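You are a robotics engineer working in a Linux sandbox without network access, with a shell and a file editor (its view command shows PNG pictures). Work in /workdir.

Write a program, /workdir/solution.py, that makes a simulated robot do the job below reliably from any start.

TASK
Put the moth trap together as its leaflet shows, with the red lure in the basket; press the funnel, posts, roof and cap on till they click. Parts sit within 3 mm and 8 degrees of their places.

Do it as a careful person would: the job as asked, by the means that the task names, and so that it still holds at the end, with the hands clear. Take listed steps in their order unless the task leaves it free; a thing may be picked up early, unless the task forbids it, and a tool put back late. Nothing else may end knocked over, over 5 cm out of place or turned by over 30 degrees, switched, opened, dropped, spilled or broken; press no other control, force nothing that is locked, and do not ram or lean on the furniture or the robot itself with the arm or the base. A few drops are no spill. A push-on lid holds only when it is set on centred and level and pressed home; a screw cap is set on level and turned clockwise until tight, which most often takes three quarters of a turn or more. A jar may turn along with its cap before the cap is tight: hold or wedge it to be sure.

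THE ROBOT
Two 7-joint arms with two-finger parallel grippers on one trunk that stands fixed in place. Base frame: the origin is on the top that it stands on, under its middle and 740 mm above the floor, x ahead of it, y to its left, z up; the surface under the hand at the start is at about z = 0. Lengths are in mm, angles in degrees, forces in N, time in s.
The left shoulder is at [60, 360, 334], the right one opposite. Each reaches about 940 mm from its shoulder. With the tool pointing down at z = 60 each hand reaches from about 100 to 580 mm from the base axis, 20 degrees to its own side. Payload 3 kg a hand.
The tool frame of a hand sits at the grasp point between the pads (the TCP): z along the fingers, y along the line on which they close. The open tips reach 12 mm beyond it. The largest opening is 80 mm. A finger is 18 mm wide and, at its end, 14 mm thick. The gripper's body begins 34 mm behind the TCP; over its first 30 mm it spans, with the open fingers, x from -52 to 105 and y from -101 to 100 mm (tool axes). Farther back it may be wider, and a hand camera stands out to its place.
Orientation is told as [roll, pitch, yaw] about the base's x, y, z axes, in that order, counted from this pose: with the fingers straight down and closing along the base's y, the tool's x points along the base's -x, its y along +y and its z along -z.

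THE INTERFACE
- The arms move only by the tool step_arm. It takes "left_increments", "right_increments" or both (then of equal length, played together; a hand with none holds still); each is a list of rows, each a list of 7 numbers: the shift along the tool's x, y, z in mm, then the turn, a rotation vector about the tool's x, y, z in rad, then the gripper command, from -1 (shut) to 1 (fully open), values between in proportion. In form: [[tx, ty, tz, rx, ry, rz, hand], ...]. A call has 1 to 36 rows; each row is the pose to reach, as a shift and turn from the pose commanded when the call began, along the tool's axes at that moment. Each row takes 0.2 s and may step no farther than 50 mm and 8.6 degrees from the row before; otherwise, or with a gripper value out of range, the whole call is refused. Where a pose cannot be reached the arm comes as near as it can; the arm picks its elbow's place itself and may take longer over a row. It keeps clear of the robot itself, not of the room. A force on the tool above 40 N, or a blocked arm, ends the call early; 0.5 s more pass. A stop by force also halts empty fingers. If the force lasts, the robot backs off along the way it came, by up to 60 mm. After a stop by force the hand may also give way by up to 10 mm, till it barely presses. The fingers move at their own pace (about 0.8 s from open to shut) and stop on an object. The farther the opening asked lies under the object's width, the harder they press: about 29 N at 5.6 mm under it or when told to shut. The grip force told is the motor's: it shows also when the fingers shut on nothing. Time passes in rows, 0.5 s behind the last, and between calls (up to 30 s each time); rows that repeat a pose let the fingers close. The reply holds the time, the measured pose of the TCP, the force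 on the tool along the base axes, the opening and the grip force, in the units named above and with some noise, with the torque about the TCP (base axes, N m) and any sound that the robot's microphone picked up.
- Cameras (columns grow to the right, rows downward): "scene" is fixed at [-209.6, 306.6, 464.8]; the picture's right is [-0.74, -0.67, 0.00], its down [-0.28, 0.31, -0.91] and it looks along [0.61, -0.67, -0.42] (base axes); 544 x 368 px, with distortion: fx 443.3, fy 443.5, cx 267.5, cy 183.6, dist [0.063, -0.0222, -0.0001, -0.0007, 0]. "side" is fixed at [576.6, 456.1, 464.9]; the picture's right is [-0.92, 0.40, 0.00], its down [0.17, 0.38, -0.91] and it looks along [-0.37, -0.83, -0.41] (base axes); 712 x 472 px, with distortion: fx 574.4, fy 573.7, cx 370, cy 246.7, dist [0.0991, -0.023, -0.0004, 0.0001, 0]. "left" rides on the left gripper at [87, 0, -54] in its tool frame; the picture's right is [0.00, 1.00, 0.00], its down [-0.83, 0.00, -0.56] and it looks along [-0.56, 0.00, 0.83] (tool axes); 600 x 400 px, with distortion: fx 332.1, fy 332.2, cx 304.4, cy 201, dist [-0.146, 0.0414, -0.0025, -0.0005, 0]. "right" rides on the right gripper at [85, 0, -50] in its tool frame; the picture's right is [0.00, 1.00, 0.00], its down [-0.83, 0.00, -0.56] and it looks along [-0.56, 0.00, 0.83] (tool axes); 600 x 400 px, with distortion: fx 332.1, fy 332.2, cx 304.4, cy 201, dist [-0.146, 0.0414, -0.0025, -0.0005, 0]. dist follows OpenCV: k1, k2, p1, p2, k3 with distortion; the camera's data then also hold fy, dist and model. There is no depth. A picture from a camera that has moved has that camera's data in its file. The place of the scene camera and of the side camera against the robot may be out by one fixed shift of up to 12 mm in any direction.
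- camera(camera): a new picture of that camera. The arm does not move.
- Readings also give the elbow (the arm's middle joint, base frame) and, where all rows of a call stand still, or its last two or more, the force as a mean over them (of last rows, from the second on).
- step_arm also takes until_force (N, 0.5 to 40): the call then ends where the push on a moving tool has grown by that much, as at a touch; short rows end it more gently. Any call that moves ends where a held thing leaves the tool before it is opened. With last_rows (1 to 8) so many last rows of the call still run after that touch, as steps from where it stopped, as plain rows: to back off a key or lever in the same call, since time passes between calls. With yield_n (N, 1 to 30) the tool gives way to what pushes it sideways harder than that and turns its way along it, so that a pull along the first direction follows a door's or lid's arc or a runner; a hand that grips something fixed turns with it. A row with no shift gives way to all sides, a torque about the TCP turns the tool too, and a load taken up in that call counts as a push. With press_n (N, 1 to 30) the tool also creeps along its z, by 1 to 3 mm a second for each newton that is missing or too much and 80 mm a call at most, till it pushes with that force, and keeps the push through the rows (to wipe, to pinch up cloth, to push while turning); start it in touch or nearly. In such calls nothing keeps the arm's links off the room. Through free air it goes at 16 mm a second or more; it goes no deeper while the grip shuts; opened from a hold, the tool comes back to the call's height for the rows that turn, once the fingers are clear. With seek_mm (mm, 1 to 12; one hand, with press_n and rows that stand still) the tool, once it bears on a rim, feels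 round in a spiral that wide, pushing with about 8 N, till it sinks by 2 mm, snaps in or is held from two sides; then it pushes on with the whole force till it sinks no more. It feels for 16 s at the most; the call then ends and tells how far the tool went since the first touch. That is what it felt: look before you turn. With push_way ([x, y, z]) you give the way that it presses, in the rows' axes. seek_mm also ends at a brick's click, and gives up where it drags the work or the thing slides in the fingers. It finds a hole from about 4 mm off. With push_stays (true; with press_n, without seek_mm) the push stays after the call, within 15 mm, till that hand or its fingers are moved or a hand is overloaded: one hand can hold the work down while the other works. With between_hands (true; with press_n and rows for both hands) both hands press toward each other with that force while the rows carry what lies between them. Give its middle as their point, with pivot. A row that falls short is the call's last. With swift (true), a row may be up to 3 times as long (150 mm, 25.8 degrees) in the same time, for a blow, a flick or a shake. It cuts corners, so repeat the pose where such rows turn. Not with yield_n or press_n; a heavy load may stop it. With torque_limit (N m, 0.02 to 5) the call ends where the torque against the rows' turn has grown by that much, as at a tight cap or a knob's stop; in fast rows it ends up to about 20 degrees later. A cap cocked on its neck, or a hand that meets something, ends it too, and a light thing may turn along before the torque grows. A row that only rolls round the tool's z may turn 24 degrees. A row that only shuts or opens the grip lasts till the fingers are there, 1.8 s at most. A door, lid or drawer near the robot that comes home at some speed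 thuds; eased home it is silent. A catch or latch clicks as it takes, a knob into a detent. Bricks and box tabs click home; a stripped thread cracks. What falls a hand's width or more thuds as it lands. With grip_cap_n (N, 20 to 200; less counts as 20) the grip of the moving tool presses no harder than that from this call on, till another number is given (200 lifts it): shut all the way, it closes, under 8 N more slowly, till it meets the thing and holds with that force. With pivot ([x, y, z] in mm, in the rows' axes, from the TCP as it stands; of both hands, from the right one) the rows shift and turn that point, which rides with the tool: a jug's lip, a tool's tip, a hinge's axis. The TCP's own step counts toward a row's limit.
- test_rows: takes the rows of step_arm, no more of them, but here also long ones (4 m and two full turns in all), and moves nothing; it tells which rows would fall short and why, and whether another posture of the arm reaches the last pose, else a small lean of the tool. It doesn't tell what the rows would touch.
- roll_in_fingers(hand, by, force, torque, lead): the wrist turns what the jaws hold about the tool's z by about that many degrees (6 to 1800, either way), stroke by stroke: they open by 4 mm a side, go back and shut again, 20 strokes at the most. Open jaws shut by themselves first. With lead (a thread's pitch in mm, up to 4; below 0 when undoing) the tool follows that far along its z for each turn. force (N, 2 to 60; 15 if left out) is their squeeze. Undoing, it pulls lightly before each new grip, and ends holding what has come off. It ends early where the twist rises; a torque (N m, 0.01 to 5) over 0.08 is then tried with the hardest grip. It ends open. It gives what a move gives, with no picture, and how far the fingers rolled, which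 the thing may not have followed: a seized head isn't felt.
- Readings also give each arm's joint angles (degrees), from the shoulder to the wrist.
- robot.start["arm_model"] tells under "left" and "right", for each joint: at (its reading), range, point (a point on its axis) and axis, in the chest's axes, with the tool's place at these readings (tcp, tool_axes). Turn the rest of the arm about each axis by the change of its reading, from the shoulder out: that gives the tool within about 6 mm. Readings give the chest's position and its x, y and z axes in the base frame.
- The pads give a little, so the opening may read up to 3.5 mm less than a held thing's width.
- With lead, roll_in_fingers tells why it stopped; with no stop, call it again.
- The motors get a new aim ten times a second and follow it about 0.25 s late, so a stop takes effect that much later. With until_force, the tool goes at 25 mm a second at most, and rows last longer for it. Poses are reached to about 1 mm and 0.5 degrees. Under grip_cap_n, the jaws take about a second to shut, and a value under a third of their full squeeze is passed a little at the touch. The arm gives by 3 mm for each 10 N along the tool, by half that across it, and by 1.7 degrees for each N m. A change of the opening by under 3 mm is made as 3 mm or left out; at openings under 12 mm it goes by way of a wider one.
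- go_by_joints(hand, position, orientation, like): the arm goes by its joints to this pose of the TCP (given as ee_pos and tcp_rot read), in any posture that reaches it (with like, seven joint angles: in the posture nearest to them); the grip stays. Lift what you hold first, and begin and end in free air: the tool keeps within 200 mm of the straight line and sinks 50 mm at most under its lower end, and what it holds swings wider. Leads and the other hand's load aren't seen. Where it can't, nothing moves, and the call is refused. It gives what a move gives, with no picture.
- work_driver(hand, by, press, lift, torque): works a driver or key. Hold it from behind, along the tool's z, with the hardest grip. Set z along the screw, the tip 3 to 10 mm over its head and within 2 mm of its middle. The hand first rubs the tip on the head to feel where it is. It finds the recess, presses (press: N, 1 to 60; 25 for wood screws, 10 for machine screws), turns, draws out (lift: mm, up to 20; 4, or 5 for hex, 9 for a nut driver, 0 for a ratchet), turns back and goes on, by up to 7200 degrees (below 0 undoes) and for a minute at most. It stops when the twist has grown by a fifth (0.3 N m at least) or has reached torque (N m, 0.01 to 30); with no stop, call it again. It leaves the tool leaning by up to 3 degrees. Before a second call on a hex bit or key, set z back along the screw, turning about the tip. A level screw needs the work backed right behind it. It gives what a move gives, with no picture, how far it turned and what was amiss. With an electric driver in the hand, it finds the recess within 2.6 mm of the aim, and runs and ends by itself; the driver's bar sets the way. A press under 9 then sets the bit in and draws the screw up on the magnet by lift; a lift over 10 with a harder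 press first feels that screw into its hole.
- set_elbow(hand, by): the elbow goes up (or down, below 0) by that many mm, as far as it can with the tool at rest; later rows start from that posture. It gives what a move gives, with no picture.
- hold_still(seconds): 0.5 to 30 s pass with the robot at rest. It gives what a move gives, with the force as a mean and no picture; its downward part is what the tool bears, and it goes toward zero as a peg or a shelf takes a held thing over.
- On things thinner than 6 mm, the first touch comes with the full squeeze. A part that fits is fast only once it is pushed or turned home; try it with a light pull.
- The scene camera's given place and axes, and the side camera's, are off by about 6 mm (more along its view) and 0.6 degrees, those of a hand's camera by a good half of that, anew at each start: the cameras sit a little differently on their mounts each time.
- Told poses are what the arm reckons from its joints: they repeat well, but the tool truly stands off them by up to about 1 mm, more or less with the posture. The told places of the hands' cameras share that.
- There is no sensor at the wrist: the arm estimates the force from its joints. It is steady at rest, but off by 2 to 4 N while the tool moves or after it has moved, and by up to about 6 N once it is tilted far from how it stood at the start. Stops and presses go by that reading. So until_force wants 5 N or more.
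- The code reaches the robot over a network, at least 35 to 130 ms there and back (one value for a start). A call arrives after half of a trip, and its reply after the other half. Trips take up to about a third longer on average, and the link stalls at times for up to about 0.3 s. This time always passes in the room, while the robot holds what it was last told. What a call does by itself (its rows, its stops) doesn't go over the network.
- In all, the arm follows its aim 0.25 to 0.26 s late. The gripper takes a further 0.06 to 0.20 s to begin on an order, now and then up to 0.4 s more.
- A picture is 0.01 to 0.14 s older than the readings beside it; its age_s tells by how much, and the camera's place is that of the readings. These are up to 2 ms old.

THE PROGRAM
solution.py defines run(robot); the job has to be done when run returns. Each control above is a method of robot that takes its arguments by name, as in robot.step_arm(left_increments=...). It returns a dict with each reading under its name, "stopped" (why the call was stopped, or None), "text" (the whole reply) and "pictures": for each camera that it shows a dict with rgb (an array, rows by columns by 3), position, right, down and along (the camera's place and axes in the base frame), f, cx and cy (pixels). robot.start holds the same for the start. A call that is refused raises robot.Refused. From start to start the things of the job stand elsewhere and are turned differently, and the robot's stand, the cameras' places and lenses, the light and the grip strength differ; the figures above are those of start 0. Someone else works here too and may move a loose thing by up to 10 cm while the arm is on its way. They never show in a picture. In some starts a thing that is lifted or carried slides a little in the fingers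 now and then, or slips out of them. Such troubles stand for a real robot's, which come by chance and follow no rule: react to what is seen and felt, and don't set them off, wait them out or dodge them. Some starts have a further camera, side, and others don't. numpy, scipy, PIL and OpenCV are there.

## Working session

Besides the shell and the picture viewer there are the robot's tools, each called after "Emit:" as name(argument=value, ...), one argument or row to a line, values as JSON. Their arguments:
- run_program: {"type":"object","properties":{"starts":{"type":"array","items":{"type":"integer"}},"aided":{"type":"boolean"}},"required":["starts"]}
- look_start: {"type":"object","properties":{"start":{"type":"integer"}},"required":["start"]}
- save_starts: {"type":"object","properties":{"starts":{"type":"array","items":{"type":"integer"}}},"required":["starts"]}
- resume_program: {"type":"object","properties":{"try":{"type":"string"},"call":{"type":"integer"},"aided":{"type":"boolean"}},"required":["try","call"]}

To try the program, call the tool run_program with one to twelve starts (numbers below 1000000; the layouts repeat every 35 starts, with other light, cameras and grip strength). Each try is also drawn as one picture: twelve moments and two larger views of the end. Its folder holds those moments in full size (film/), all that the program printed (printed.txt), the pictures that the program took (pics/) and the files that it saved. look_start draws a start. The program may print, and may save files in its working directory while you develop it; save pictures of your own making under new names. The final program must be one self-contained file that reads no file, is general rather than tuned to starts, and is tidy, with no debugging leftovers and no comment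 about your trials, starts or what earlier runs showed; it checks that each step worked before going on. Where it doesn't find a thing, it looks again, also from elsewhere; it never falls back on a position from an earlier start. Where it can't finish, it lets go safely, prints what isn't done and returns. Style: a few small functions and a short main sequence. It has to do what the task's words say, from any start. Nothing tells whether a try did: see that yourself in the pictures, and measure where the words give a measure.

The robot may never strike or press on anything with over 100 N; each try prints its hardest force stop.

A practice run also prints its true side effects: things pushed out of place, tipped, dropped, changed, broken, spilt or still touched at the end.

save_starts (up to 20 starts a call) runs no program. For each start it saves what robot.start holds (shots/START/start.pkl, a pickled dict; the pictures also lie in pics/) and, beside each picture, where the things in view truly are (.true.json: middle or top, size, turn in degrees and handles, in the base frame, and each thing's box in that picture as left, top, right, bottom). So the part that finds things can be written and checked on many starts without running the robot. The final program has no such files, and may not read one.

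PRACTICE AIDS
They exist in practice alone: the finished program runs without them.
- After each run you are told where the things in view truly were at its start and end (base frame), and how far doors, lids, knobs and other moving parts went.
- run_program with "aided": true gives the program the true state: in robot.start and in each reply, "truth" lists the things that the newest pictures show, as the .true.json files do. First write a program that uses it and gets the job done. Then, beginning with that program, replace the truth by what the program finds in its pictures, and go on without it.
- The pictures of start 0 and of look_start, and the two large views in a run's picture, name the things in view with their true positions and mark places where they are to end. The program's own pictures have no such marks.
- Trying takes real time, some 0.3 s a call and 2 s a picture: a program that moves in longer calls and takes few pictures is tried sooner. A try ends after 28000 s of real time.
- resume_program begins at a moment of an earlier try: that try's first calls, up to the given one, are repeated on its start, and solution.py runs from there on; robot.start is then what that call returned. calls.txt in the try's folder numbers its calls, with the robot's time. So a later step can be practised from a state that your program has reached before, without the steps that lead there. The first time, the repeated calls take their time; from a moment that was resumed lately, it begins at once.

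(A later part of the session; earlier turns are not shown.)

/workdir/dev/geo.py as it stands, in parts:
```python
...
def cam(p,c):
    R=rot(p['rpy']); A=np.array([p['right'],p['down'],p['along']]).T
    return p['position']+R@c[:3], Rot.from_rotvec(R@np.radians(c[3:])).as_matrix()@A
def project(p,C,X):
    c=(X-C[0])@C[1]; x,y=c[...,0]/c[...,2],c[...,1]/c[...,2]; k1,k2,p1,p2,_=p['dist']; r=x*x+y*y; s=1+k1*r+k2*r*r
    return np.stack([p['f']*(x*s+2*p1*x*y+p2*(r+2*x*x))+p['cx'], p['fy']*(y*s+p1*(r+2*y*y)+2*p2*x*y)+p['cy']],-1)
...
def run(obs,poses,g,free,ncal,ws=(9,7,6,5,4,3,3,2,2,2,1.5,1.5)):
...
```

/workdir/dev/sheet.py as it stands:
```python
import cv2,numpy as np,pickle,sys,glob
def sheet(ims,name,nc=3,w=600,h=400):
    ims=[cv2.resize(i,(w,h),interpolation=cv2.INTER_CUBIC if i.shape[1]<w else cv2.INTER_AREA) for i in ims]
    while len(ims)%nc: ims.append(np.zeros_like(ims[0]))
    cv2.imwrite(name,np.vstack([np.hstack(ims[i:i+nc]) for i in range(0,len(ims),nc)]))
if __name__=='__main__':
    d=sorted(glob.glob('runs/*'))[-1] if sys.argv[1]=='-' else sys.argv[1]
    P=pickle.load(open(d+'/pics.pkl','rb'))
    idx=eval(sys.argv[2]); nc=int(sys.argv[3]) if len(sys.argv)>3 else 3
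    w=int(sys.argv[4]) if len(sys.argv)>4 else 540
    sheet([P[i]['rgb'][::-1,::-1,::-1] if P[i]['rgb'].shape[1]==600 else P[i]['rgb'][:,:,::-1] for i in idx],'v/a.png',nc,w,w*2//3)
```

Emit:
run_program(
  starts=[2,9,14,29,32,40,58,61,68,77,86,97],
  aided=true,
)

```text
start 2: the program ran to its end; ended at 14 s after 14 calls; force stops 0; side effects: none; picture: runs/007_start2/film.png
truly, at the start (base frame, mm): trap bucket middle [307.0, -203.0, 43.0], turned 13.0 degrees; lure basket middle [144.0, -461.0, 22.0], turned -30.0 degrees; red lure middle [280.0, -467.0, 16.0], turned -21.0 degrees; trap funnel middle [140.0, 16.0, 22.0], turned -64.0 degrees; roof post middle [238.0, -300.0, 39.0], turned -90.0 degrees; roof post middle [290.0, -300.0, 39.0], turned -90.0 degrees; trap roof middle [379.0, -26.0, 9.0], turned -89.0 degrees; basket cap middle [201.0, -233.0, 13.0], turned -15.0 degrees; leaflet middle [565.0, -200.0, 133.0], turned -90.0 degrees; cracked barrel middle [279.0, 135.0, 58.0], turned -90.0 degrees
truly, at the end (base frame, mm): trap bucket middle [307.0, -203.0, 43.0], turned 13.0 degrees; lure basket middle [144.0, -461.0, 22.0], turned -30.0 degrees; red lure middle [280.0, -467.0, 16.0], turned -21.0 degrees; trap funnel middle [140.0, 16.0, 22.0], turned -64.0 degrees; roof post middle [238.0, -300.0, 39.0], turned -90.0 degrees; roof post middle [290.0, -300.0, 39.0], turned -90.0 degrees; trap roof middle [379.0, -26.0, 9.0], turned -89.0 degrees; basket cap middle [201.0, -233.0, 13.0], turned -15.0 degrees; dosing cup middle [304.0, 320.0, 185.0], turned -90.0 degrees; cracked barrel middle [279.0, 135.0, 58.0], turned -90.0 degrees; lock ring middle [304.0, 320.0, 159.0], turned -90.0 degrees; hand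 sprayer middle [304.0, 319.0, 79.0], turned -90.0 degrees; leaflet middle [563.0, 320.0, 133.0], turned -90.0 degrees
 13.9 [259.3  80.  379.7] [-0.2 40.  54.9] [-0.3 -0.9 -2.1] 80.1 0.0 [ 63  14   0  92   5 114   8] cmd [260.  80. 380.]

start 9: the program ran to its end; ended at 13 s after 14 calls; force stops 0; side effects: none; picture: runs/007_start9/film.png
truly, at the start (base frame, mm): trap bucket middle [241.0, -343.0, 43.0], turned -169.0 degrees; lure basket middle [107.0, -486.0, 22.0], turned -100.0 degrees; red lure middle [394.0, -440.0, 16.0], turned 103.0 degrees; trap funnel middle [175.0, -179.0, 22.0], turned -145.0 degrees; roof post middle [288.0, -450.0, 39.0], turned -90.0 degrees; roof post middle [340.0, -450.0, 39.0], turned -90.0 degrees; trap roof middle [405.0, -280.0, 9.0], turned -90.0 degrees; basket cap middle [386.0, -548.0, 13.0], turned -117.0 degrees; dosing cup middle [354.0, 170.0, 185.0], turned -90.0 degrees; lock ring middle [354.0, 170.0, 159.0], turned -90.0 degrees; cracked barrel middle [329.0, -15.0, 58.0], turned -90.0 degrees; hand sprayer middle [354.0, 169.0, 79.0], turned -90.0 degrees; leaflet middle [613.0, 170.0, 133.0], turned -90.0 degrees; leaflet middle [620.0, -348.0, 133.0], turned -91.0 degrees
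truly, at the end (base frame, mm): trap bucket middle [241.0, -343.0, 43.0], turned -169.0 degrees; lure basket middle [107.0, -486.0, 22.0], turned -100.0 degrees; red lure middle [394.0, -440.0, 16.0], turned 103.0 degrees; trap funnel middle [175.0, -179.0, 22.0], turned -145.0 degrees; roof post middle [288.0, -450.0, 39.0], turned -90.0 degrees; roof post middle [340.0, -450.0, 39.0], turned -90.0 degrees; trap roof middle [405.0, -280.0, 9.0], turned -90.0 degrees; basket cap middle [386.0, -548.0, 13.0], turned -117.0 degrees; dosing cup middle [354.0, 170.0, 185.0], turned -90.0 degrees; lock ring middle [354.0, 170.0, 159.0], turned -90.0 degrees; hand sprayer middle [354.0, 169.0, 79.0], turned -90.0 degrees; cracked barrel middle [329.0, -15.0, 58.0], turned -90.0 degrees
 13.2 [259.5  79.8 380.2] [-0.1 39.9 54.9] [1.  0.5 1.1] 80.0 0.0 [ 63  14   0  92   6 114   8] cmd [260.  80. 380.]

start 14: the program ran to its end; ended at 15 s after 14 calls; force stops 0; side effects: none; picture: runs/007_start14/film.png
truly, at the start (base frame, mm): trap bucket middle [294.0, -440.0, 43.0], turned -44.0 degrees; lure basket middle [195.0, -224.0, 22.0], turned 14.0 degrees; red lure middle [443.0, -271.0, 16.0], turned -26.0 degrees; trap funnel middle [227.0, -9.0, 22.0], turned 102.0 degrees; roof post middle [288.0, -300.0, 39.0], turned -90.0 degrees; roof post middle [340.0, -300.0, 39.0], turned -90.0 degrees; trap roof middle [434.0, -50.0, 9.0], turned -90.0 degrees; basket cap middle [413.0, -159.0, 13.0], turned -50.0 degrees; leaflet middle [615.0, -200.0, 133.0], turned -90.0 degrees; cracked barrel middle [329.0, 135.0, 58.0], turned -90.0 degrees
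truly, at the end (base frame, mm): trap bucket middle [294.0, -440.0, 43.0], turned -44.0 degrees; lure basket middle [195.0, -224.0, 22.0], turned 14.0 degrees; red lure middle [443.0, -271.0, 16.0], turned -26.0 degrees; trap funnel middle [227.0, -9.0, 22.0], turned 102.0 degrees; roof post middle [288.0, -300.0, 39.0], turned -90.0 degrees; roof post middle [340.0, -300.0, 39.0], turned -90.0 degrees; trap roof middle [434.0, -50.0, 9.0], turned -90.0 degrees; basket cap middle [413.0, -159.0, 13.0], turned -50.0 degrees; dosing cup middle [354.0, 320.0, 185.0], turned -90.0 degrees; lock ring middle [354.0, 320.0, 159.0], turned -90.0 degrees; cracked barrel middle [329.0, 135.0, 58.0], turned -90.0 degrees; hand sprayer middle [354.0, 319.0, 79.0], turned -90.0 degrees
 14.8 [259.9  80.1 379.5] [ 0.1 39.8 55.1] [ 0.9 -1.3  1.1] 80.1 0.0 [ 63  14   0  93   6 113   8] cmd [260.  80. 380.]  ['head pan, tilt: [-36.1, 61.5]']

start 29: the program ran to its end; ended at 14 s after 14 calls; force stops 0; side effects: none; picture: runs/007_start29/film.png
truly, at the start (base frame, mm): trap bucket middle [336.0, -383.0, 43.0], turned -16.0 degrees; lure basket middle [226.0, -195.0, 22.0], turned 150.0 degrees; red lure middle [115.0, -246.0, 16.0], turned -39.0 degrees; trap funnel middle [181.0, 49.0, 22.0], turned -91.0 degrees; roof post middle [288.0, -250.0, 39.0], turned -90.0 degrees; roof post middle [340.0, -250.0, 39.0], turned -90.0 degrees; trap roof middle [403.0, -48.0, 9.0], turned -74.0 degrees; basket cap middle [407.0, -228.0, 13.0], turned 72.0 degrees; leaflet middle [615.0, -150.0, 133.0], turned -90.0 degrees; cracked barrel middle [329.0, 185.0, 58.0], turned -90.0 degrees
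truly, at the end (base frame, mm): trap bucket middle [336.0, -383.0, 43.0], turned -16.0 degrees; lure basket middle [226.0, -195.0, 22.0], turned 150.0 degrees; red lure middle [115.0, -246.0, 16.0], turned -39.0 degrees; trap funnel middle [181.0, 49.0, 22.0], turned -91.0 degrees; roof post middle [288.0, -250.0, 39.0], turned -90.0 degrees; roof post middle [340.0, -250.0, 39.0], turned -90.0 degrees; trap roof middle [403.0, -48.0, 9.0], turned -74.0 degrees; basket cap middle [407.0, -228.0, 13.0], turned 72.0 degrees; dosing cup middle [354.0, 370.0, 185.0], turned -90.0 degrees; lock ring middle [354.0, 370.0, 159.0], turned -90.0 degrees; cracked barrel middle [329.0, 185.0, 58.0], turned -90.0 degrees; hand sprayer middle [354.0, 369.0, 79.0], turned -90.0 degrees; leaflet middle [613.0, 370.0, 133.0], turned -90.0 degrees
 14.0 [260.6  79.2 380. ] [ 0.1 40.  54.9] [ 0.9  1.3 -0.6] 79.9 0.1 [ 63  14   0  92   6 114   8] cmd [260.  80. 380.]

start 32: the program ran to its end; ended at 14 s after 14 calls; force stops 0; side effects: none; picture: runs/007_start32/film.png
truly, at the start (base frame, mm): trap bucket middle [396.0, -216.0, 43.0], turned 179.0 degrees; lure basket middle [193.0, -407.0, 22.0], turned 150.0 degrees; red lure middle [233.0, -269.0, 16.0], turned 47.0 degrees; trap funnel middle [23.0, -148.0, 22.0], turned -99.0 degrees; roof post middle [238.0, -300.0, 39.0], turned -90.0 degrees; roof post middle [290.0, -300.0, 39.0], turned -90.0 degrees; trap roof middle [333.0, -43.0, 9.0], turned -64.0 degrees; basket cap middle [250.0, -214.0, 13.0], turned -123.0 degrees; leaflet middle [565.0, -200.0, 133.0], turned -90.0 degrees; leaflet middle [563.0, 320.0, 133.0], turned -90.0 degrees; cracked barrel middle [279.0, 135.0,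 58.0], turned -90.0 degrees
truly, at the end (base frame, mm): trap bucket middle [396.0, -216.0, 43.0], turned 179.0 degrees; lure basket middle [193.0, -407.0, 22.0], turned 150.0 degrees; red lure middle [233.0, -269.0, 16.0], turned 47.0 degrees; trap funnel middle [23.0, -148.0, 22.0], turned -99.0 degrees; roof post middle [238.0, -300.0, 39.0], turned -90.0 degrees; roof post middle [290.0, -300.0, 39.0], turned -90.0 degrees; trap roof middle [333.0, -43.0, 9.0], turned -64.0 degrees; basket cap middle [250.0, -214.0, 13.0], turned -123.0 degrees; dosing cup middle [304.0, 320.0, 185.0], turned -90.0 degrees; cracked barrel middle [279.0, 135.0, 58.0], turned -90.0 degrees; lock ring middle [304.0, 320.0, 159.0], turned -90.0 degrees; hand sprayer middle [304.0, 319.0, 79.0], turned -90.0 degrees; leaflet middle [563.0, 320.0, 133.0], turned -90.0 degrees
 13.9 [259.7  80.5 379.8] [ 0.  39.9 55.1] [ 1.  -1.  -0.4] 80.0 0.0 [ 63  14   0  92   6 113   8] cmd [260.  80. 380.]

start 40: the program ran to its end; ended at 14 s after 14 calls; force stops 0; side effects: none; picture: runs/007_start40/film.png
truly, at the start (base frame, mm): trap bucket middle [252.0, -55.0, 43.0], turned 177.0 degrees; lure basket middle [424.0, -347.0, 22.0], turned 41.0 degrees; red lure middle [254.0, -471.0, 16.0], turned 168.0 degrees; trap funnel middle [192.0, -231.0, 22.0], turned 41.0 degrees; roof post middle [288.0, -350.0, 39.0], turned -90.0 degrees; roof post middle [340.0, -350.0, 39.0], turned -90.0 degrees; trap roof middle [432.0, -110.0, 9.0], turned -90.0 degrees; basket cap middle [444.0, -289.0, 13.0], turned -74.0 degrees; leaflet middle [616.0, -252.0, 133.0], turned -90.0 degrees; cracked barrel middle [329.0, 85.0, 58.0], turned -90.0 degrees; dosing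 cup middle [354.0, 270.0, 185.0], turned -90.0 degrees; lock ring middle [354.0, 270.0, 159.0], turned -90.0 degrees
truly, at the end (base frame, mm): trap bucket middle [252.0, -55.0, 43.0], turned 177.0 degrees; lure basket middle [424.0, -347.0, 22.0], turned 41.0 degrees; red lure middle [254.0, -471.0, 16.0], turned 168.0 degrees; trap funnel middle [192.0, -231.0, 22.0], turned 41.0 degrees; roof post middle [288.0, -350.0, 39.0], turned -90.0 degrees; roof post middle [340.0, -350.0, 39.0], turned -90.0 degrees; trap roof middle [432.0, -110.0, 9.0], turned -90.0 degrees; basket cap middle [444.0, -289.0, 13.0], turned -74.0 degrees; dosing cup middle [354.0, 270.0, 185.0], turned -90.0 degrees; lock ring middle [354.0, 270.0, 159.0], turned -90.0 degrees; cracked barrel middle [329.0, 85.0, 58.0], turned -90.0 degrees; hand sprayer middle [354.0, 269.0, 79.0], turned -90.0 degrees
 14.3 [259.4  80.9 380. ] [-0.3 39.8 55. ] [1.4 1.3 0.6] 80.0 0.0 [ 63  14   0  92   5 113   8] cmd [260.  80. 380.]

start 58: the program ran to its end; ended at 14 s after 14 calls; force stops 0; side effects: none; picture: runs/007_start58/film.png
truly, at the start (base frame, mm): trap bucket middle [259.0, -380.0, 43.0], turned 64.0 degrees; lure basket middle [345.0, -130.0, 22.0], turned -139.0 degrees; red lure middle [418.0, -300.0, 16.0], turned -106.0 degrees; trap funnel middle [155.0, -25.0, 22.0], turned 159.0 degrees; roof post middle [288.0, -250.0, 39.0], turned -90.0 degrees; roof post middle [340.0, -250.0, 39.0], turned -90.0 degrees; trap roof middle [394.0, 0.0, 9.0], turned -65.0 degrees; basket cap middle [291.0, -199.0, 13.0], turned 8.0 degrees; leaflet middle [619.0, -165.0, 133.0], turned -89.0 degrees; cracked barrel middle [329.0, 185.0, 58.0], turned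 -90.0 degrees
truly, at the end (base frame, mm): trap bucket middle [259.0, -380.0, 43.0], turned 64.0 degrees; lure basket middle [345.0, -130.0, 22.0], turned -139.0 degrees; red lure middle [418.0, -300.0, 16.0], turned -106.0 degrees; trap funnel middle [155.0, -25.0, 22.0], turned 159.0 degrees; roof post middle [288.0, -250.0, 39.0], turned -90.0 degrees; roof post middle [340.0, -250.0, 39.0], turned -90.0 degrees; trap roof middle [394.0, 0.0, 9.0], turned -65.0 degrees; basket cap middle [291.0, -199.0, 13.0], turned 8.0 degrees; dosing cup middle [354.0, 370.0, 185.0], turned -90.0 degrees; cracked barrel middle [329.0, 185.0, 58.0], turned -90.0 degrees; hand sprayer middle [354.0, 369.0, 79.0], turned -90.0 degrees; leaflet middle [613.0, 370.0, 133.0], turned -90.0 degrees
 13.4 [259.6  80.5 380.2] [-0.2 40.  55.2] [ 1.6  0.5 -0.4] 79.9 0.2 [ 63  14   0  92   5 114   8] cmd [260.  80. 380.]

start 61: the program ran to its end; ended at 13 s after 14 calls; force stops 0; side effects: none; picture: runs/007_start61/film.png
truly, at the start (base frame, mm): trap bucket middle [266.0, -340.0, 43.0], turned 161.0 degrees; lure basket middle [193.0, -145.0, 22.0], turned -103.0 degrees; red lure middle [277.0, -189.0, 16.0], turned -103.0 degrees; trap funnel middle [186.0, 1.0, 22.0], turned 82.0 degrees; roof post middle [288.0, -250.0, 39.0], turned -90.0 degrees; roof post middle [340.0, -250.0, 39.0], turned -90.0 degrees; trap roof middle [430.0, -48.0, 9.0], turned -89.0 degrees; basket cap middle [439.0, -289.0, 13.0], turned 65.0 degrees; leaflet middle [615.0, -150.0, 133.0], turned -90.0 degrees; cracked barrel middle [329.0, 185.0, 58.0], turned -90.0 degrees
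truly, at the end (base frame, mm): trap bucket middle [266.0, -340.0, 43.0], turned 161.0 degrees; lure basket middle [193.0, -145.0, 22.0], turned -103.0 degrees; red lure middle [277.0, -189.0, 16.0], turned -103.0 degrees; trap funnel middle [186.0, 1.0, 22.0], turned 82.0 degrees; roof post middle [288.0, -250.0, 39.0], turned -90.0 degrees; roof post middle [340.0, -250.0, 39.0], turned -90.0 degrees; trap roof middle [430.0, -48.0, 9.0], turned -89.0 degrees; basket cap middle [439.0, -289.0, 13.0], turned 65.0 degrees; lock ring middle [354.0, 370.0, 159.0], turned -90.0 degrees; cracked barrel middle [329.0, 185.0, 58.0], turned -90.0 degrees; hand sprayer middle [354.0, 369.0, 79.0], turned -90.0 degrees; leaflet middle [613.0, 370.0, 133.0], turned -90.0 degrees
 12.8 [259.7  79.3 379.8] [ 0.2 40.  55.2] [-1.8 -0.5  1.7] 80.0 0.0 [ 63  14   0  93   6 114   8] cmd [260.  80. 380.]

start 68: the program ran to its end; ended at 15 s after 14 calls; force stops 0; side effects: none; picture: runs/007_start68/film.png
truly, at the start (base frame, mm): trap bucket middle [351.0, -148.0, 43.0], turned -90.0 degrees; lure basket middle [201.0, -267.0, 22.0], turned 151.0 degrees; red lure middle [391.0, -301.0, 16.0], turned 108.0 degrees; trap funnel middle [201.0, -64.0, 22.0], turned -22.0 degrees; roof post middle [288.0, -250.0, 39.0], turned -90.0 degrees; roof post middle [340.0, -250.0, 39.0], turned -90.0 degrees; trap roof middle [371.0, 73.0, 9.0], turned -95.0 degrees; basket cap middle [393.0, -345.0, 13.0], turned 105.0 degrees; leaflet middle [615.0, -150.0, 133.0], turned -90.0 degrees; cracked barrel middle [329.0, 185.0, 58.0], turned -90.0 degrees; leaflet middle [613.0, 370.0, 133.0], turned -90.0 degrees; dosing cup middle [354.0, 370.0, 185.0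], turned -90.0 degrees
truly, at the end (base frame, mm): trap bucket middle [351.0, -148.0, 43.0], turned -90.0 degrees; lure basket middle [201.0, -267.0, 22.0], turned 151.0 degrees; red lure middle [391.0, -301.0, 16.0], turned 108.0 degrees; trap funnel middle [201.0, -64.0, 22.0], turned -22.0 degrees; roof post middle [288.0, -250.0, 39.0], turned -90.0 degrees; roof post middle [340.0, -250.0, 39.0], turned -90.0 degrees; trap roof middle [371.0, 73.0, 9.0], turned -95.0 degrees; basket cap middle [393.0, -345.0, 13.0], turned 105.0 degrees; dosing cup middle [354.0, 370.0, 185.0], turned -90.0 degrees; cracked barrel middle [329.0, 185.0, 58.0], turned -90.0 degrees; hand sprayer middle [354.0, 369.0, 79.0], turned -90.0 degrees; leaflet middle [613.0, 370.0, 133.0], turned -90.0 degrees
 14.8 [260.1  79.9 379.6] [ 0.1 39.9 55. ] [ 0.5 -1.3  0.3] 80.2 0.0 [ 63  14   0  92   6 113   8] cmd [260.  80. 380.]

start 77: the program ran to its end; ended at 15 s after 14 calls; force stops 0; side effects: none; picture: runs/007_start77/film.png
truly, at the start (base frame, mm): trap bucket middle [182.0, -161.0, 43.0], turned -171.0 degrees; lure basket middle [376.0, -241.0, 22.0], turned -167.0 degrees; red lure middle [273.0, -417.0, 16.0], turned -177.0 degrees; trap funnel middle [182.0, -7.0, 22.0], turned -13.0 degrees; roof post middle [238.0, -250.0, 39.0], turned -90.0 degrees; roof post middle [290.0, -250.0, 39.0], turned -90.0 degrees; trap roof middle [354.0, -51.0, 9.0], turned -72.0 degrees; basket cap middle [395.0, -430.0, 13.0], turned 178.0 degrees; leaflet middle [565.0, -150.0, 133.0], turned -90.0 degrees
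truly, at the end (base frame, mm): trap bucket middle [182.0, -161.0, 43.0], turned -171.0 degrees; lure basket middle [376.0, -241.0, 22.0], turned -167.0 degrees; red lure middle [273.0, -417.0, 16.0], turned -177.0 degrees; trap funnel middle [182.0, -7.0, 22.0], turned -13.0 degrees; roof post middle [238.0, -250.0, 39.0], turned -90.0 degrees; roof post middle [290.0, -250.0, 39.0], turned -90.0 degrees; trap roof middle [354.0, -51.0, 9.0], turned -72.0 degrees; basket cap middle [395.0, -430.0, 13.0], turned 178.0 degrees; dosing cup middle [304.0, 370.0, 185.0], turned -90.0 degrees; cracked barrel middle [279.0, 185.0, 58.0], turned -90.0 degrees; hand sprayer middle [304.0, 369.0, 79.0], turned -90.0 degrees; leaflet middle [563.0, 370.0, 133.0], turned -90.0 degrees
 14.8 [259.6  79.6 380.6] [-0.3 39.9 55.1] [3.1 1.7 0. ] 80.0 0.1 [ 63  14   0  92   5 114   8] cmd [260.  80. 380.]

start 86: the program ran to its end; ended at 14 s after 14 calls; force stops 0; side effects: none; picture: runs/007_start86/film.png
truly, at the start (base frame, mm): trap bucket middle [426.0, -153.0, 43.0], turned 172.0 degrees; lure basket middle [229.0, -184.0, 22.0], turned 31.0 degrees; red lure middle [262.0, -333.0, 16.0], turned 172.0 degrees; trap funnel middle [230.0, -63.0, 22.0], turned -155.0 degrees; roof post middle [288.0, -250.0, 39.0], turned -90.0 degrees; roof post middle [340.0, -250.0, 39.0], turned -90.0 degrees; trap roof middle [419.0, 3.0, 9.0], turned -88.0 degrees; basket cap middle [371.0, -352.0, 13.0], turned -55.0 degrees; leaflet middle [615.0, -150.0, 133.0], turned -90.0 degrees; cracked barrel middle [329.0, 185.0, 58.0], turned -90.0 degrees
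truly, at the end (base frame, mm): trap bucket middle [426.0, -153.0, 43.0], turned 172.0 degrees; lure basket middle [229.0, -184.0, 22.0], turned 31.0 degrees; red lure middle [262.0, -333.0, 16.0], turned 172.0 degrees; trap funnel middle [230.0, -63.0, 22.0], turned -155.0 degrees; roof post middle [288.0, -250.0, 39.0], turned -90.0 degrees; roof post middle [340.0, -250.0, 39.0], turned -90.0 degrees; trap roof middle [419.0, 3.0, 9.0], turned -88.0 degrees; basket cap middle [371.0, -352.0, 13.0], turned -55.0 degrees; cracked barrel middle [329.0, 185.0, 58.0], turned -90.0 degrees; hand sprayer middle [354.0, 369.0, 79.0], turned -90.0 degrees; leaflet middle [613.0, 370.0, 133.0], turned -90.0 degrees
 14.1 [260.   80.4 380.7] [ 0.1 39.7 55.2] [-0.4 -0.3  1.2] 79.9 0.2 [ 62  14   1  92   5 113   8] cmd [260.  80. 380.]

start 97: the program ran to its end; ended at 13 s after 14 calls; force stops 0; side effects: none; picture: runs/007_start97/film.png
truly, at the start (base frame, mm): trap bucket middle [339.0, -390.0, 43.0], turned 58.0 degrees; lure basket middle [209.0, -171.0, 22.0], turned -14.0 degrees; red lure middle [145.0, -245.0, 16.0], turned 31.0 degrees; trap funnel middle [250.0, 47.0, 22.0], turned 41.0 degrees; roof post middle [288.0, -250.0, 39.0], turned -90.0 degrees; roof post middle [340.0, -250.0, 39.0], turned -90.0 degrees; trap roof middle [418.0, 35.0, 9.0], turned -91.0 degrees; basket cap middle [206.0, -247.0, 13.0], turned 163.0 degrees; leaflet middle [615.0, -150.0, 133.0], turned -90.0 degrees; cracked barrel middle [329.0, 185.0, 58.0], turned -90.0 degrees
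truly, at the end (base frame, mm): trap bucket middle [339.0, -390.0, 43.0], turned 58.0 degrees; lure basket middle [209.0, -171.0, 22.0], turned -14.0 degrees; red lure middle [145.0, -245.0, 16.0], turned 31.0 degrees; trap funnel middle [250.0, 47.0, 22.0], turned 41.0 degrees; roof post middle [288.0, -250.0, 39.0], turned -90.0 degrees; roof post middle [340.0, -250.0, 39.0], turned -90.0 degrees; trap roof middle [418.0, 35.0, 9.0], turned -91.0 degrees; basket cap middle [206.0, -247.0, 13.0], turned 163.0 degrees; dosing cup middle [354.0, 370.0, 185.0], turned -90.0 degrees; lock ring middle [354.0, 370.0, 159.0], turned -90.0 degrees; cracked barrel middle [329.0, 185.0, 58.0], turned -90.0 degrees; hand sprayer middle [354.0, 369.0, 79.0], turned -90.0 degrees; leaflet middle [613.0, 370.0, 133.0], turned -90.0 degrees
 13.2 [259.8  80.5 379.9] [-0.3 39.9 55. ] [ 1.4  0.5 -0.7] 80.0 0.0 [ 62  14   1  92   5 114   8] cmd [260.  80. 380.]  ['head pan, tilt: [-26.6, 64.9]']
```

```bash
cd /workdir
cat > dev/m1.py <<'EOF'
import numpy as np,cv2,pickle,glob
from geo import project,cam
from sheet import sheet
ims=[]
X,Y=np.meshgrid(np.arange(640,-120,-2.),np.arange(320,-800,-2.),indexing='ij')
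for d in sorted(glob.glob('runs/007*')):
    P=pickle.load(open(d+'/pics.pkl','rb')); S=[]
    for p in P:
        C=cam(p,np.zeros(6)); W=np.stack([X,Y,0*X],-1); u=project(p,C,W).astype(np.float32); c=(W-C[0])@C[1]
        ok=(u[...,0]>1)&(u[...,0]<598)&(u[...,1]>1)&(u[...,1]<398)&~((u[...,1]>272)&(np.abs(u[...,0]-300)>105))&(np.hypot(c[...,0],c[...,1])<1.5*c[...,2])
        im=cv2.remap(p['rgb'],u[...,0],u[...,1],1).astype(np.float32); im[~ok]=np.nan; S.append(im)
    m=np.nan_to_num(np.nanmedian(S,0)).astype(np.uint8)[:,:,::-1].copy()
    for x in range(-100,640,100): cv2.line(m,(0,(640-x)//2),(8,(640-x)//2),(0,0,255)); cv2.putText(m,str(x),(10,(640-x)//2+4),0,.35,(0,0,255))
    for y in range(-700,320,100): cv2.line(m,((320-y)//2,372),((320-y)//2,380),(0,0,255)); cv2.putText(m,str(y),((320-y)//2-12,370),0,.35,(0,0,255))
    cv2.putText(m,d[9:],(60,20),0,.6,(0,0,255),2)
    ims.append(m)
sheet(ims,'v/a.png',3,560,380)
EOF
python3 -W ignore dev/m1.py
```

```text
(no output)
```

View /workdir/v/a.png

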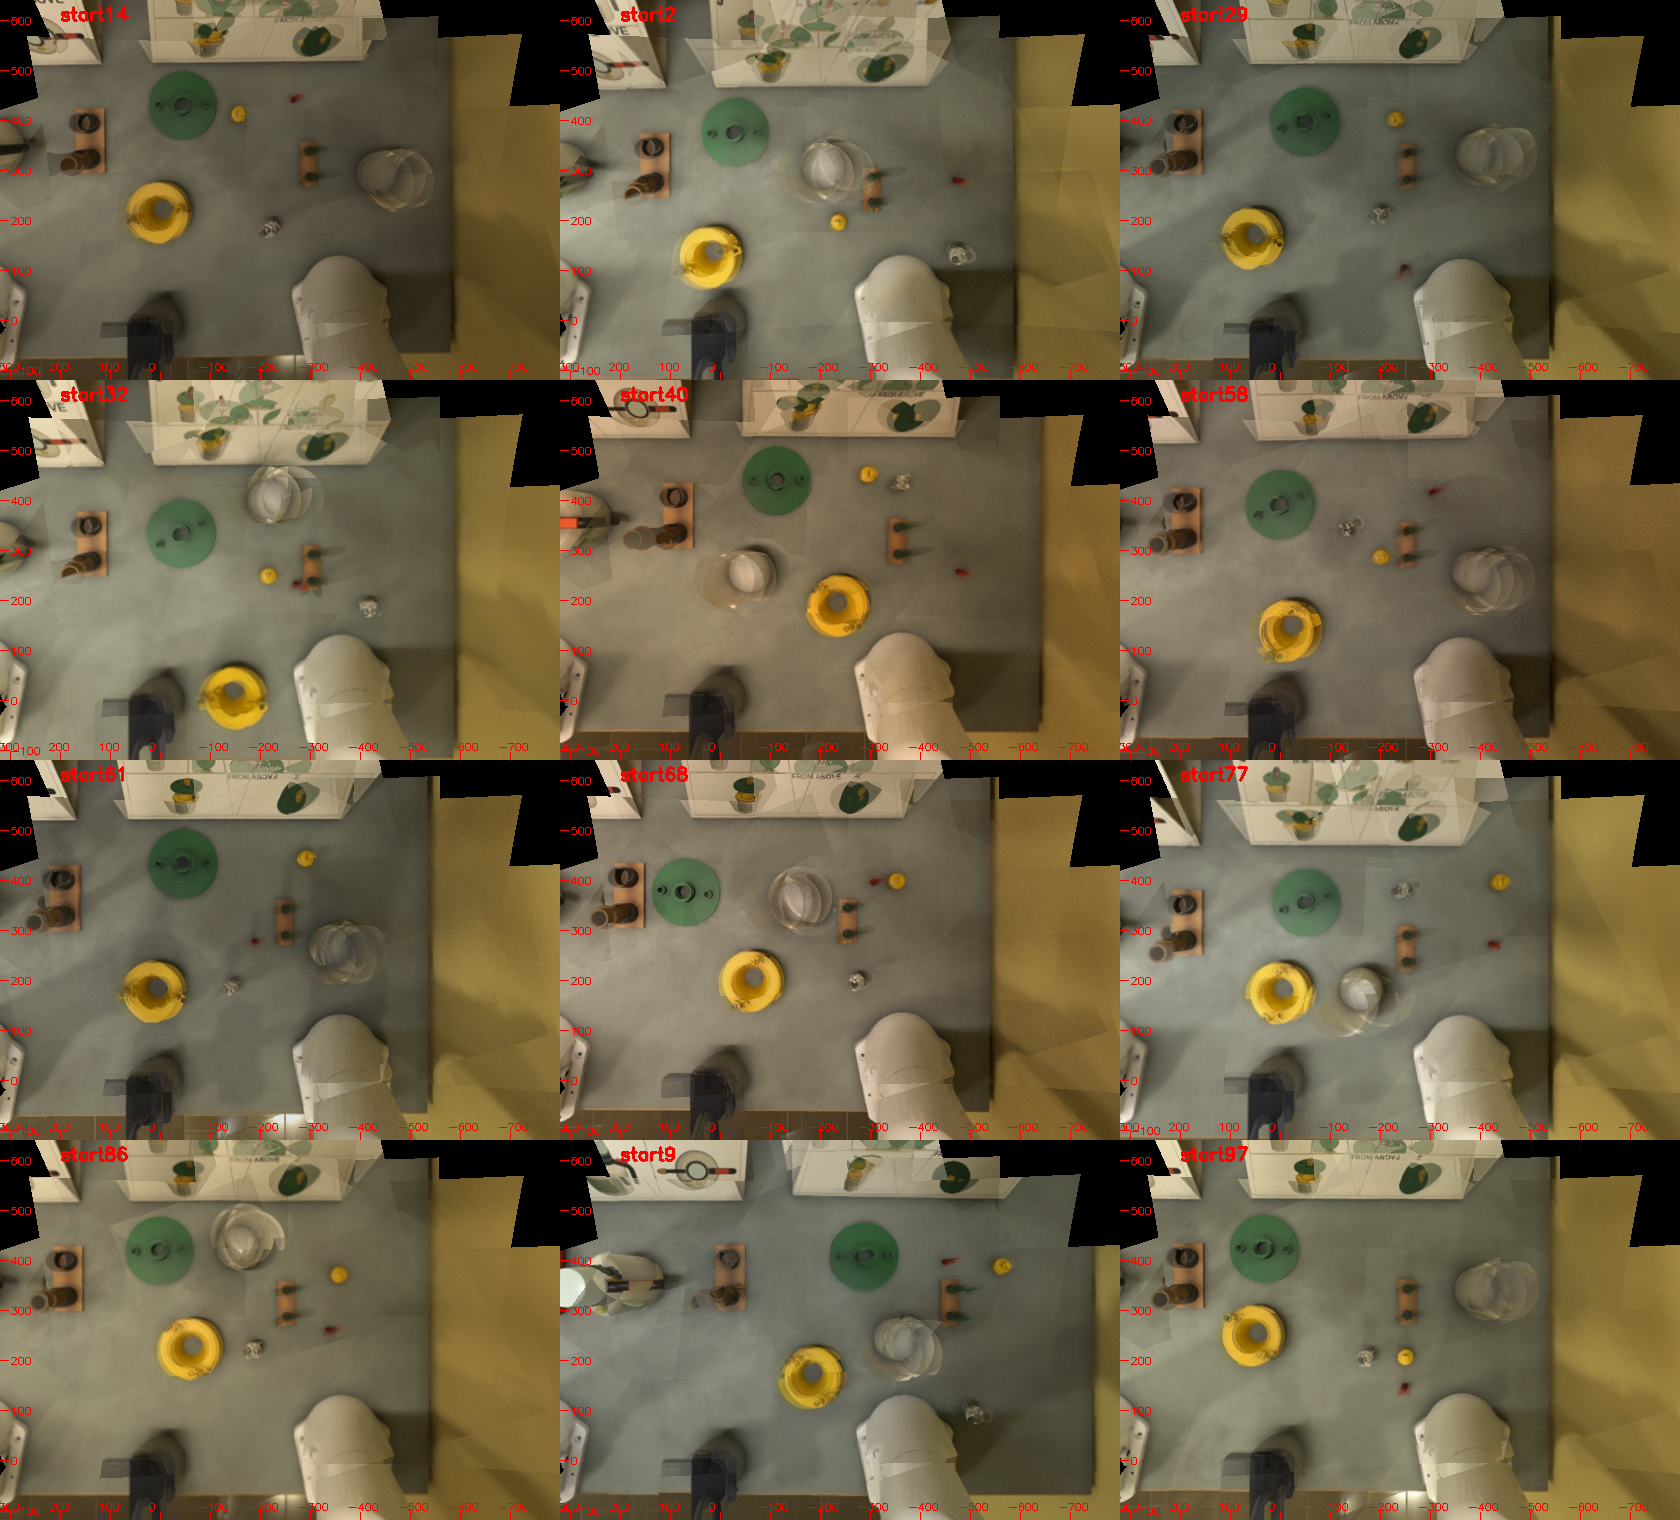

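```bash
cd /workdir; cat > dev/t2.py <<'EOF'
import numpy as np,pickle,cv2
d=pickle.load(open('shots/0/start.pkl','rb'))['pictures']
def ray(p,u,v):
    K=np.array([[p['f'],0,p['cx']],[0,p['fy'],p['cy']],[0,0,1]]); x=cv2.undistortPoints(np.array([[[u,v]]],float),K,p['dist'])[0,0]
    return p['right']*x[0]+p['down']*x[1]+p['along']
def at_y0(p,u,v):
    r=ray(p,u,v); return (p['position']-r*p['position'][1]/r[1]).round()
for uv in [(315,345),(360,200),(430,0)]: print('scene',at_y0(d['scene'],*uv))
for uv in [(655,290),(690,200),(711,135),(600,305),(700,275),(630,365),(590,360)]: print('side',at_y0(d['side'],*uv))
EOF
python3 dev/t2.py
cat > dev/p1.py <<'EOF'
"""Puts the moth trap together with the right arm, guided by its hand camera and its sense of force.

Lengths are in mm and angles in degrees. A pose is a 4 x 4 matrix in the base frame.
"""
import cv2
import numpy as np
from scipy.sparse.csgraph import dijkstra
from scipy.spatial.transform import Rotation


class Trouble(Exception):
    """A step did not work."""


# ---------------------------------------------------------------- poses and kinematics

def spin(axis, angle):
    """Rotation matrices about axis 0, 1 or 2, for one angle or an array of them."""
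    angle = np.radians(angle)
    i, j = (axis + 1) % 3, (axis + 2) % 3
    m = np.zeros(np.shape(angle) + (3, 3))
    m[..., axis, axis] = 1
    m[..., i, i] = m[..., j, j] = np.cos(angle)
    m[..., j, i], m[..., i, j] = np.sin(angle), -np.sin(angle)
    return m


def frame(place=(0, 0, 0), turn=np.eye(3)):
    pose = np.eye(4)
    pose[:3, :3], pose[:3, 3] = turn, place
    return pose


def carry(pose, points):
    return np.asarray(points) @ pose[:3, :3].T + pose[:3, 3]


def raised(pose, height):
    return frame((0, 0, height)) @ pose


def tilt_of(pose):
    return np.degrees(np.arccos(np.clip(pose[2, 2], -1, 1)))


DOWN = np.diag([-1.0, 1.0, -1.0])


def tool_pose(place, yaw=0, pitch=0, roll=0):
    return frame(place, spin(2, yaw) @ spin(1, pitch) @ spin(0, roll) @ DOWN)


SHOULDER = np.array([60.0, -360.0, 334.0])
UPPER_ARM, FOREARM, HAND = np.array([82.5, 0, 316]), np.array([-82.5, 0, 384]), np.array([-88.0, 0, 207])
LIMITS = np.array([[-164, -99, -164, 6, -164, -33, -209], [164, 99, 164, 174, 164, 179, 119]])


def links(q):
    """(origin, axes) of the seven links at joint angles q; the last is the tool."""
    axes = [spin(2, q[..., 0])]
    for joint in range(1, 7):
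        axes.append(axes[-1] @ spin(2 - joint % 2, q[..., joint]))
    elbow = SHOULDER + axes[2] @ UPPER_ARM
    wrist = elbow + axes[3] @ FOREARM
    shoulder = np.broadcast_to(SHOULDER, elbow.shape)
    return list(zip((shoulder, shoulder, elbow, elbow, wrist, wrist, wrist + axes[5] @ HAND), axes))


def slack(q):
    """How far the joints are from their nearest limit."""
    return np.minimum(q - LIMITS[0], LIMITS[1] - q).min(-1)


def postures(pose, step=3.0):
    """The joint angles that reach a tool pose, for every step of the last joint."""
    q7 = np.tile(np.arange(LIMITS[0, 6], LIMITS[1, 6], step), 2)
    link6 = pose[:3, :3] @ spin(2, -q7)
    reach = pose[:3, 3] - link6 @ HAND - SHOULDER
    a, b = np.linalg.norm(UPPER_ARM), np.linalg.norm(FOREARM)
    with np.errstate(invalid="ignore"):
        bend = np.arccos(((reach ** 2).sum(1) - a * a - b * b) / (2 * a * b))
        q4 = np.degrees(bend + np.arccos(UPPER_ARM @ FOREARM / (a * b)))
        in4, in6 = spin(1, -q4) @ UPPER_ARM + FOREARM, np.einsum("nji,nj->ni", link6, reach)
        q5 = np.degrees(np.arcsin(-in6[:, 1] / in4[:, 0]))
    q5[len(q5) // 2:] = -q5[len(q5) // 2:] % 360 - 180
    q6 = np.arctan2(np.cos(np.radians(q5)) * in4[:, 0], in4[:, 2]) - np.arctan2(in6[:, 0], in6[:, 2])
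    q6 = (np.degrees(q6) + 90) % 360 - 90
    m = link6 @ spin(1, -q6) @ spin(2, -q5) @ spin(1, -q4)
    q = np.concatenate([np.c_[np.degrees(np.arctan2(s * m[:, 1, 2], s * m[:, 0, 2])),
                              np.degrees(s * np.arccos(m[:, 2, 2].clip(-1, 1))),
                              np.degrees(np.arctan2(s * m[:, 2, 1], -s * m[:, 2, 0])), q4, q5, q6, q7]
                        for s in (1, -1)])
    return q[slack(q) > 1]


# ---------------------------------------------------------------- keeping clear

# Balls (x, y, z, radius) that cover each link, in its own axes.
LINK_BALLS = [
    [(0, -70, 0, 60), (0, -25, -40, 58), (0, 0, -120, 58), (0, 0, -170, 58)],
    [(0, 70, 0, 60), (0, 25, 40, 58), (0, 0, 120, 58), (0, 0, 180, 58)],
    [(-82, 0, -70, 56), (0, 55, 0, 56)],
    [(0, -55, 0, 56), (-82, 0, 80, 58)],
    [(0, 0, -220, 58), (0, 45, -175, 50), (0, 82, -120, 34), (0, 90, -70, 36), (0, 80, 0, 52)],
    [(0, 0, 0, 52), (-45, 0, 0, 50), (-88, 0, -30, 50), (-88, 0, 25, 48)],
    [(0, 0, -130, 46), (0, -65, -122, 28), (87, 0, -58, 24), (50, 0, -78, 14), (-36, 0, -66, 22)]
    + [(0, y, z, r) for y in range(-80, 81, 32) for z, r in ((-56, 23), (-92, 29))],
]
# Upright cylinders (x, y, radius, top) of the robot's fixed parts: both bases and the mast's foot.
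STAND = [(60, -360, 74, 70), (60, -360, 62, 150), (0, -360, 92, 100), (30, 360, 130, 420), (-10, 0, 62, 100)]
MAST = [(-20 - 0.27 * z, 0, z, 36) for z in range(100, 800, 40)]
LEAFLET_LEAN = 0.5


def finger_balls(opening):
    return [(0, side * (opening / 2 + y), z, r) for side in (-1, 1) for y, z, r in ((7, 3, 9), (10, -12, 12), (14, -26, 13))]


class Room:
    """What the arm has to keep clear of."""

    def __init__(self):
        self.wall, self.leaflet, self.clutter = -np.inf, np.inf, []

    def clearance(self, q, obstacles, hand_balls):
        """The smallest gap between the arm, with these further balls on its hand, and the room or itself."""
        placed = []
        for (origin, axes), balls in zip(links(q), LINK_BALLS[:6] + [LINK_BALLS[6] + hand_balls]):
            balls = np.array(balls, float)
            centres = origin[:, None] + np.einsum("nij,kj->nki", axes, balls[:, :3])
            placed.append(np.concatenate([centres, np.broadcast_to(balls[:, 3:], centres.shape[:2] + (1,))], 2))
        x, y, z, r = np.moveaxis(np.concatenate(placed[2:], 1), 2, 0)
        gaps = [y - r - self.wall, (self.leaflet + LEAFLET_LEAN * z - x) / np.hypot(1, LEAFLET_LEAN) - r]
        for cx, cy, radius, top in STAND + self.clutter + obstacles:
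            out, over = np.hypot(x - cx, y - cy) - radius, z - top
            gaps.append(np.hypot(out.clip(0), over.clip(0)) + np.maximum(out, over).clip(None, 0) - r)
        far = np.concatenate(placed[4:], 1)[:, :, None]
        near = np.concatenate(placed[:2] + [np.broadcast_to(MAST, (len(q), len(MAST), 4))], 1)[:, None]
        own = np.linalg.norm(far[..., :3] - near[..., :3], axis=3) - far[..., 3] - near[..., 3]
        return np.minimum(np.min(gaps, (0, 2)), own.min((1, 2)))
EOF
cat > dev/t3.py <<'EOF'
exec(open('dev/p1.py').read())
np.set_printoptions(suppress=True,precision=1,linewidth=170)
R=Room()
for q in ([-101.7,12.2,124.3,166.6,153.2,-22.7,-131.9],[-98.8,10.5,123.1,165.1,156.4,-22.4,-133.2],[-16.4,-98.6,82.9,173.7,83.5,99.8,-2.4],[36,-14,2,169,1,25,37]):
    print(links(np.array(q))[-1][0],R.clearance(np.array([q]),[],finger_balls(80)))
for x,y,z in [(107,-486,46),(144,-461,46),(115,-246,36),(187,-324,15),(193,-407,46),(238,-300,54),(23,-102,44),(-23,-148,44)]:
    print((x,y,z))
    for pitch in (0,15,30,45):
        best=(-99,)
        for yaw in range(-180,180,15):
            q=postures(tool_pose((x,y,z),yaw,pitch)); q=q[slack(q)>3]
            if len(q):
                c=R.clearance(q,[],finger_balls(40)); i=c.argmax()
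                if c[i]>best[0]: best=(c[i].round(1),yaw,q[i].round())
        print('   ',pitch,*best)
EOF
python3 dev/t3.py
```

```text
scene [  1.   0. 102.]
scene [-38.   0. 292.]
scene [-74.   0. 451.]
side [-19.   0. 107.]
side [-41.   0. 225.]
side [-48.   0. 302.]
side [ 69.   0. 105.]
side [-94.   0. 114.]
side [-4.  0. -3.]
side [69.  0. 24.]
[ 234.3 -324.1  119.6] [9.7]
[ 238.1 -313.   119.7] [15.4]
[ 252.6 -194.6  160. ] [36.7]
[ 320.1 -159.1  140.4] [79.]
(107, -486, 46)
    0 -99
    15 9.9 -15 [ -40.   18.   -1.  165.  151.  -13. -176.]
    30 20.6 -15 [   2.   39.  -51.  156. -149.  -27.  115.]
    45 33.4 -30 [ 59.  72. -64. 167.  67.  82. -65.]
(144, -461, 46)
    0 -99
    15 15.7 0 [ -23.   18.    0.  165.  153.  -13. -176.]
    30 21.8 0 [  19.   40.  -51.  156. -147.  -28.  115.]
    45 30.3 -90 [-151.  -52.  109.  167.   69.   85.  -32.]
(115, -246, 36)
    0 -99
    15 -2.5 105 [ 115.   24.  -51.  167. -135.  -12.   94.]
    30 16.5 15 [  -8.   44.   54.  158.  136.  -29. -104.]
    45 24.2 30 [120.  22. -56. 170.  48.  55. -20.]
(187, -324, 15)
    0 8.8 165 [ 44.  17. -11. 170. 156.   8.  73.]
    15 9.2 -30 [-23.  25.  40. 167. 130.  -7. -83.]
    30 19.1 -30 [ 138.  -43. -139.  153.  147.  -24. -119.]
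    45 30.1 60 [160.  95. -54. 164.  84. 103. -71.]
(193, -407, 46)
    0 25.7 135 [ -27.    8.   -4.  170. -161.   -2.   -5.]
    15 23.6 30 [ -22.   19.   34.  169.  123.  -18. -140.]
    30 30.4 30 [   5.   29.    5.  154.  153.  -28. -173.]
    45 40.2 -60 [ 65.  67. -71. 165.  75.  99. -35.]
(238, -300, 54)
    0 72.4 -135 [  29.   10.  -23.  164. -150.   -8.  -68.]
    15 63.3 -30 [  -1.   19.    1.  155. -159.  -20. -170.]
    30 65.7 60 [144.  72. -71. 169.  74.  75. -74.]
    45 86.5 60 [112.  26. -64. 166.  13.  48. -32.]
(23, -102, 44)
    0 -1.9 75 [-148.   70.  -72.  170.  104.   68.  -32.]
    15 1.3 -120 [ -65.  -10.  157.  162. -134.    6.  -14.]
    30 17.4 -30 [ 95.   5.   0. 169. 116.  27.  10.]
    45 24.8 -45 [ -9.  50.  60. 162. 156.   9. -71.]
(-23, -148, 44)
    0 33.8 60 [ 79.  16.  52. 169.  95. -12. -26.]
    15 30.0 -45 [ -91.   -8. -156.  165.  159.    7.   -2.]
    30 20.7 -105 [  16.  -17.  112.  170. -147.   16.   22.]
    45 14.6 -165 [-146.   31.  -63.  171.  -11.   27.  -38.]
```

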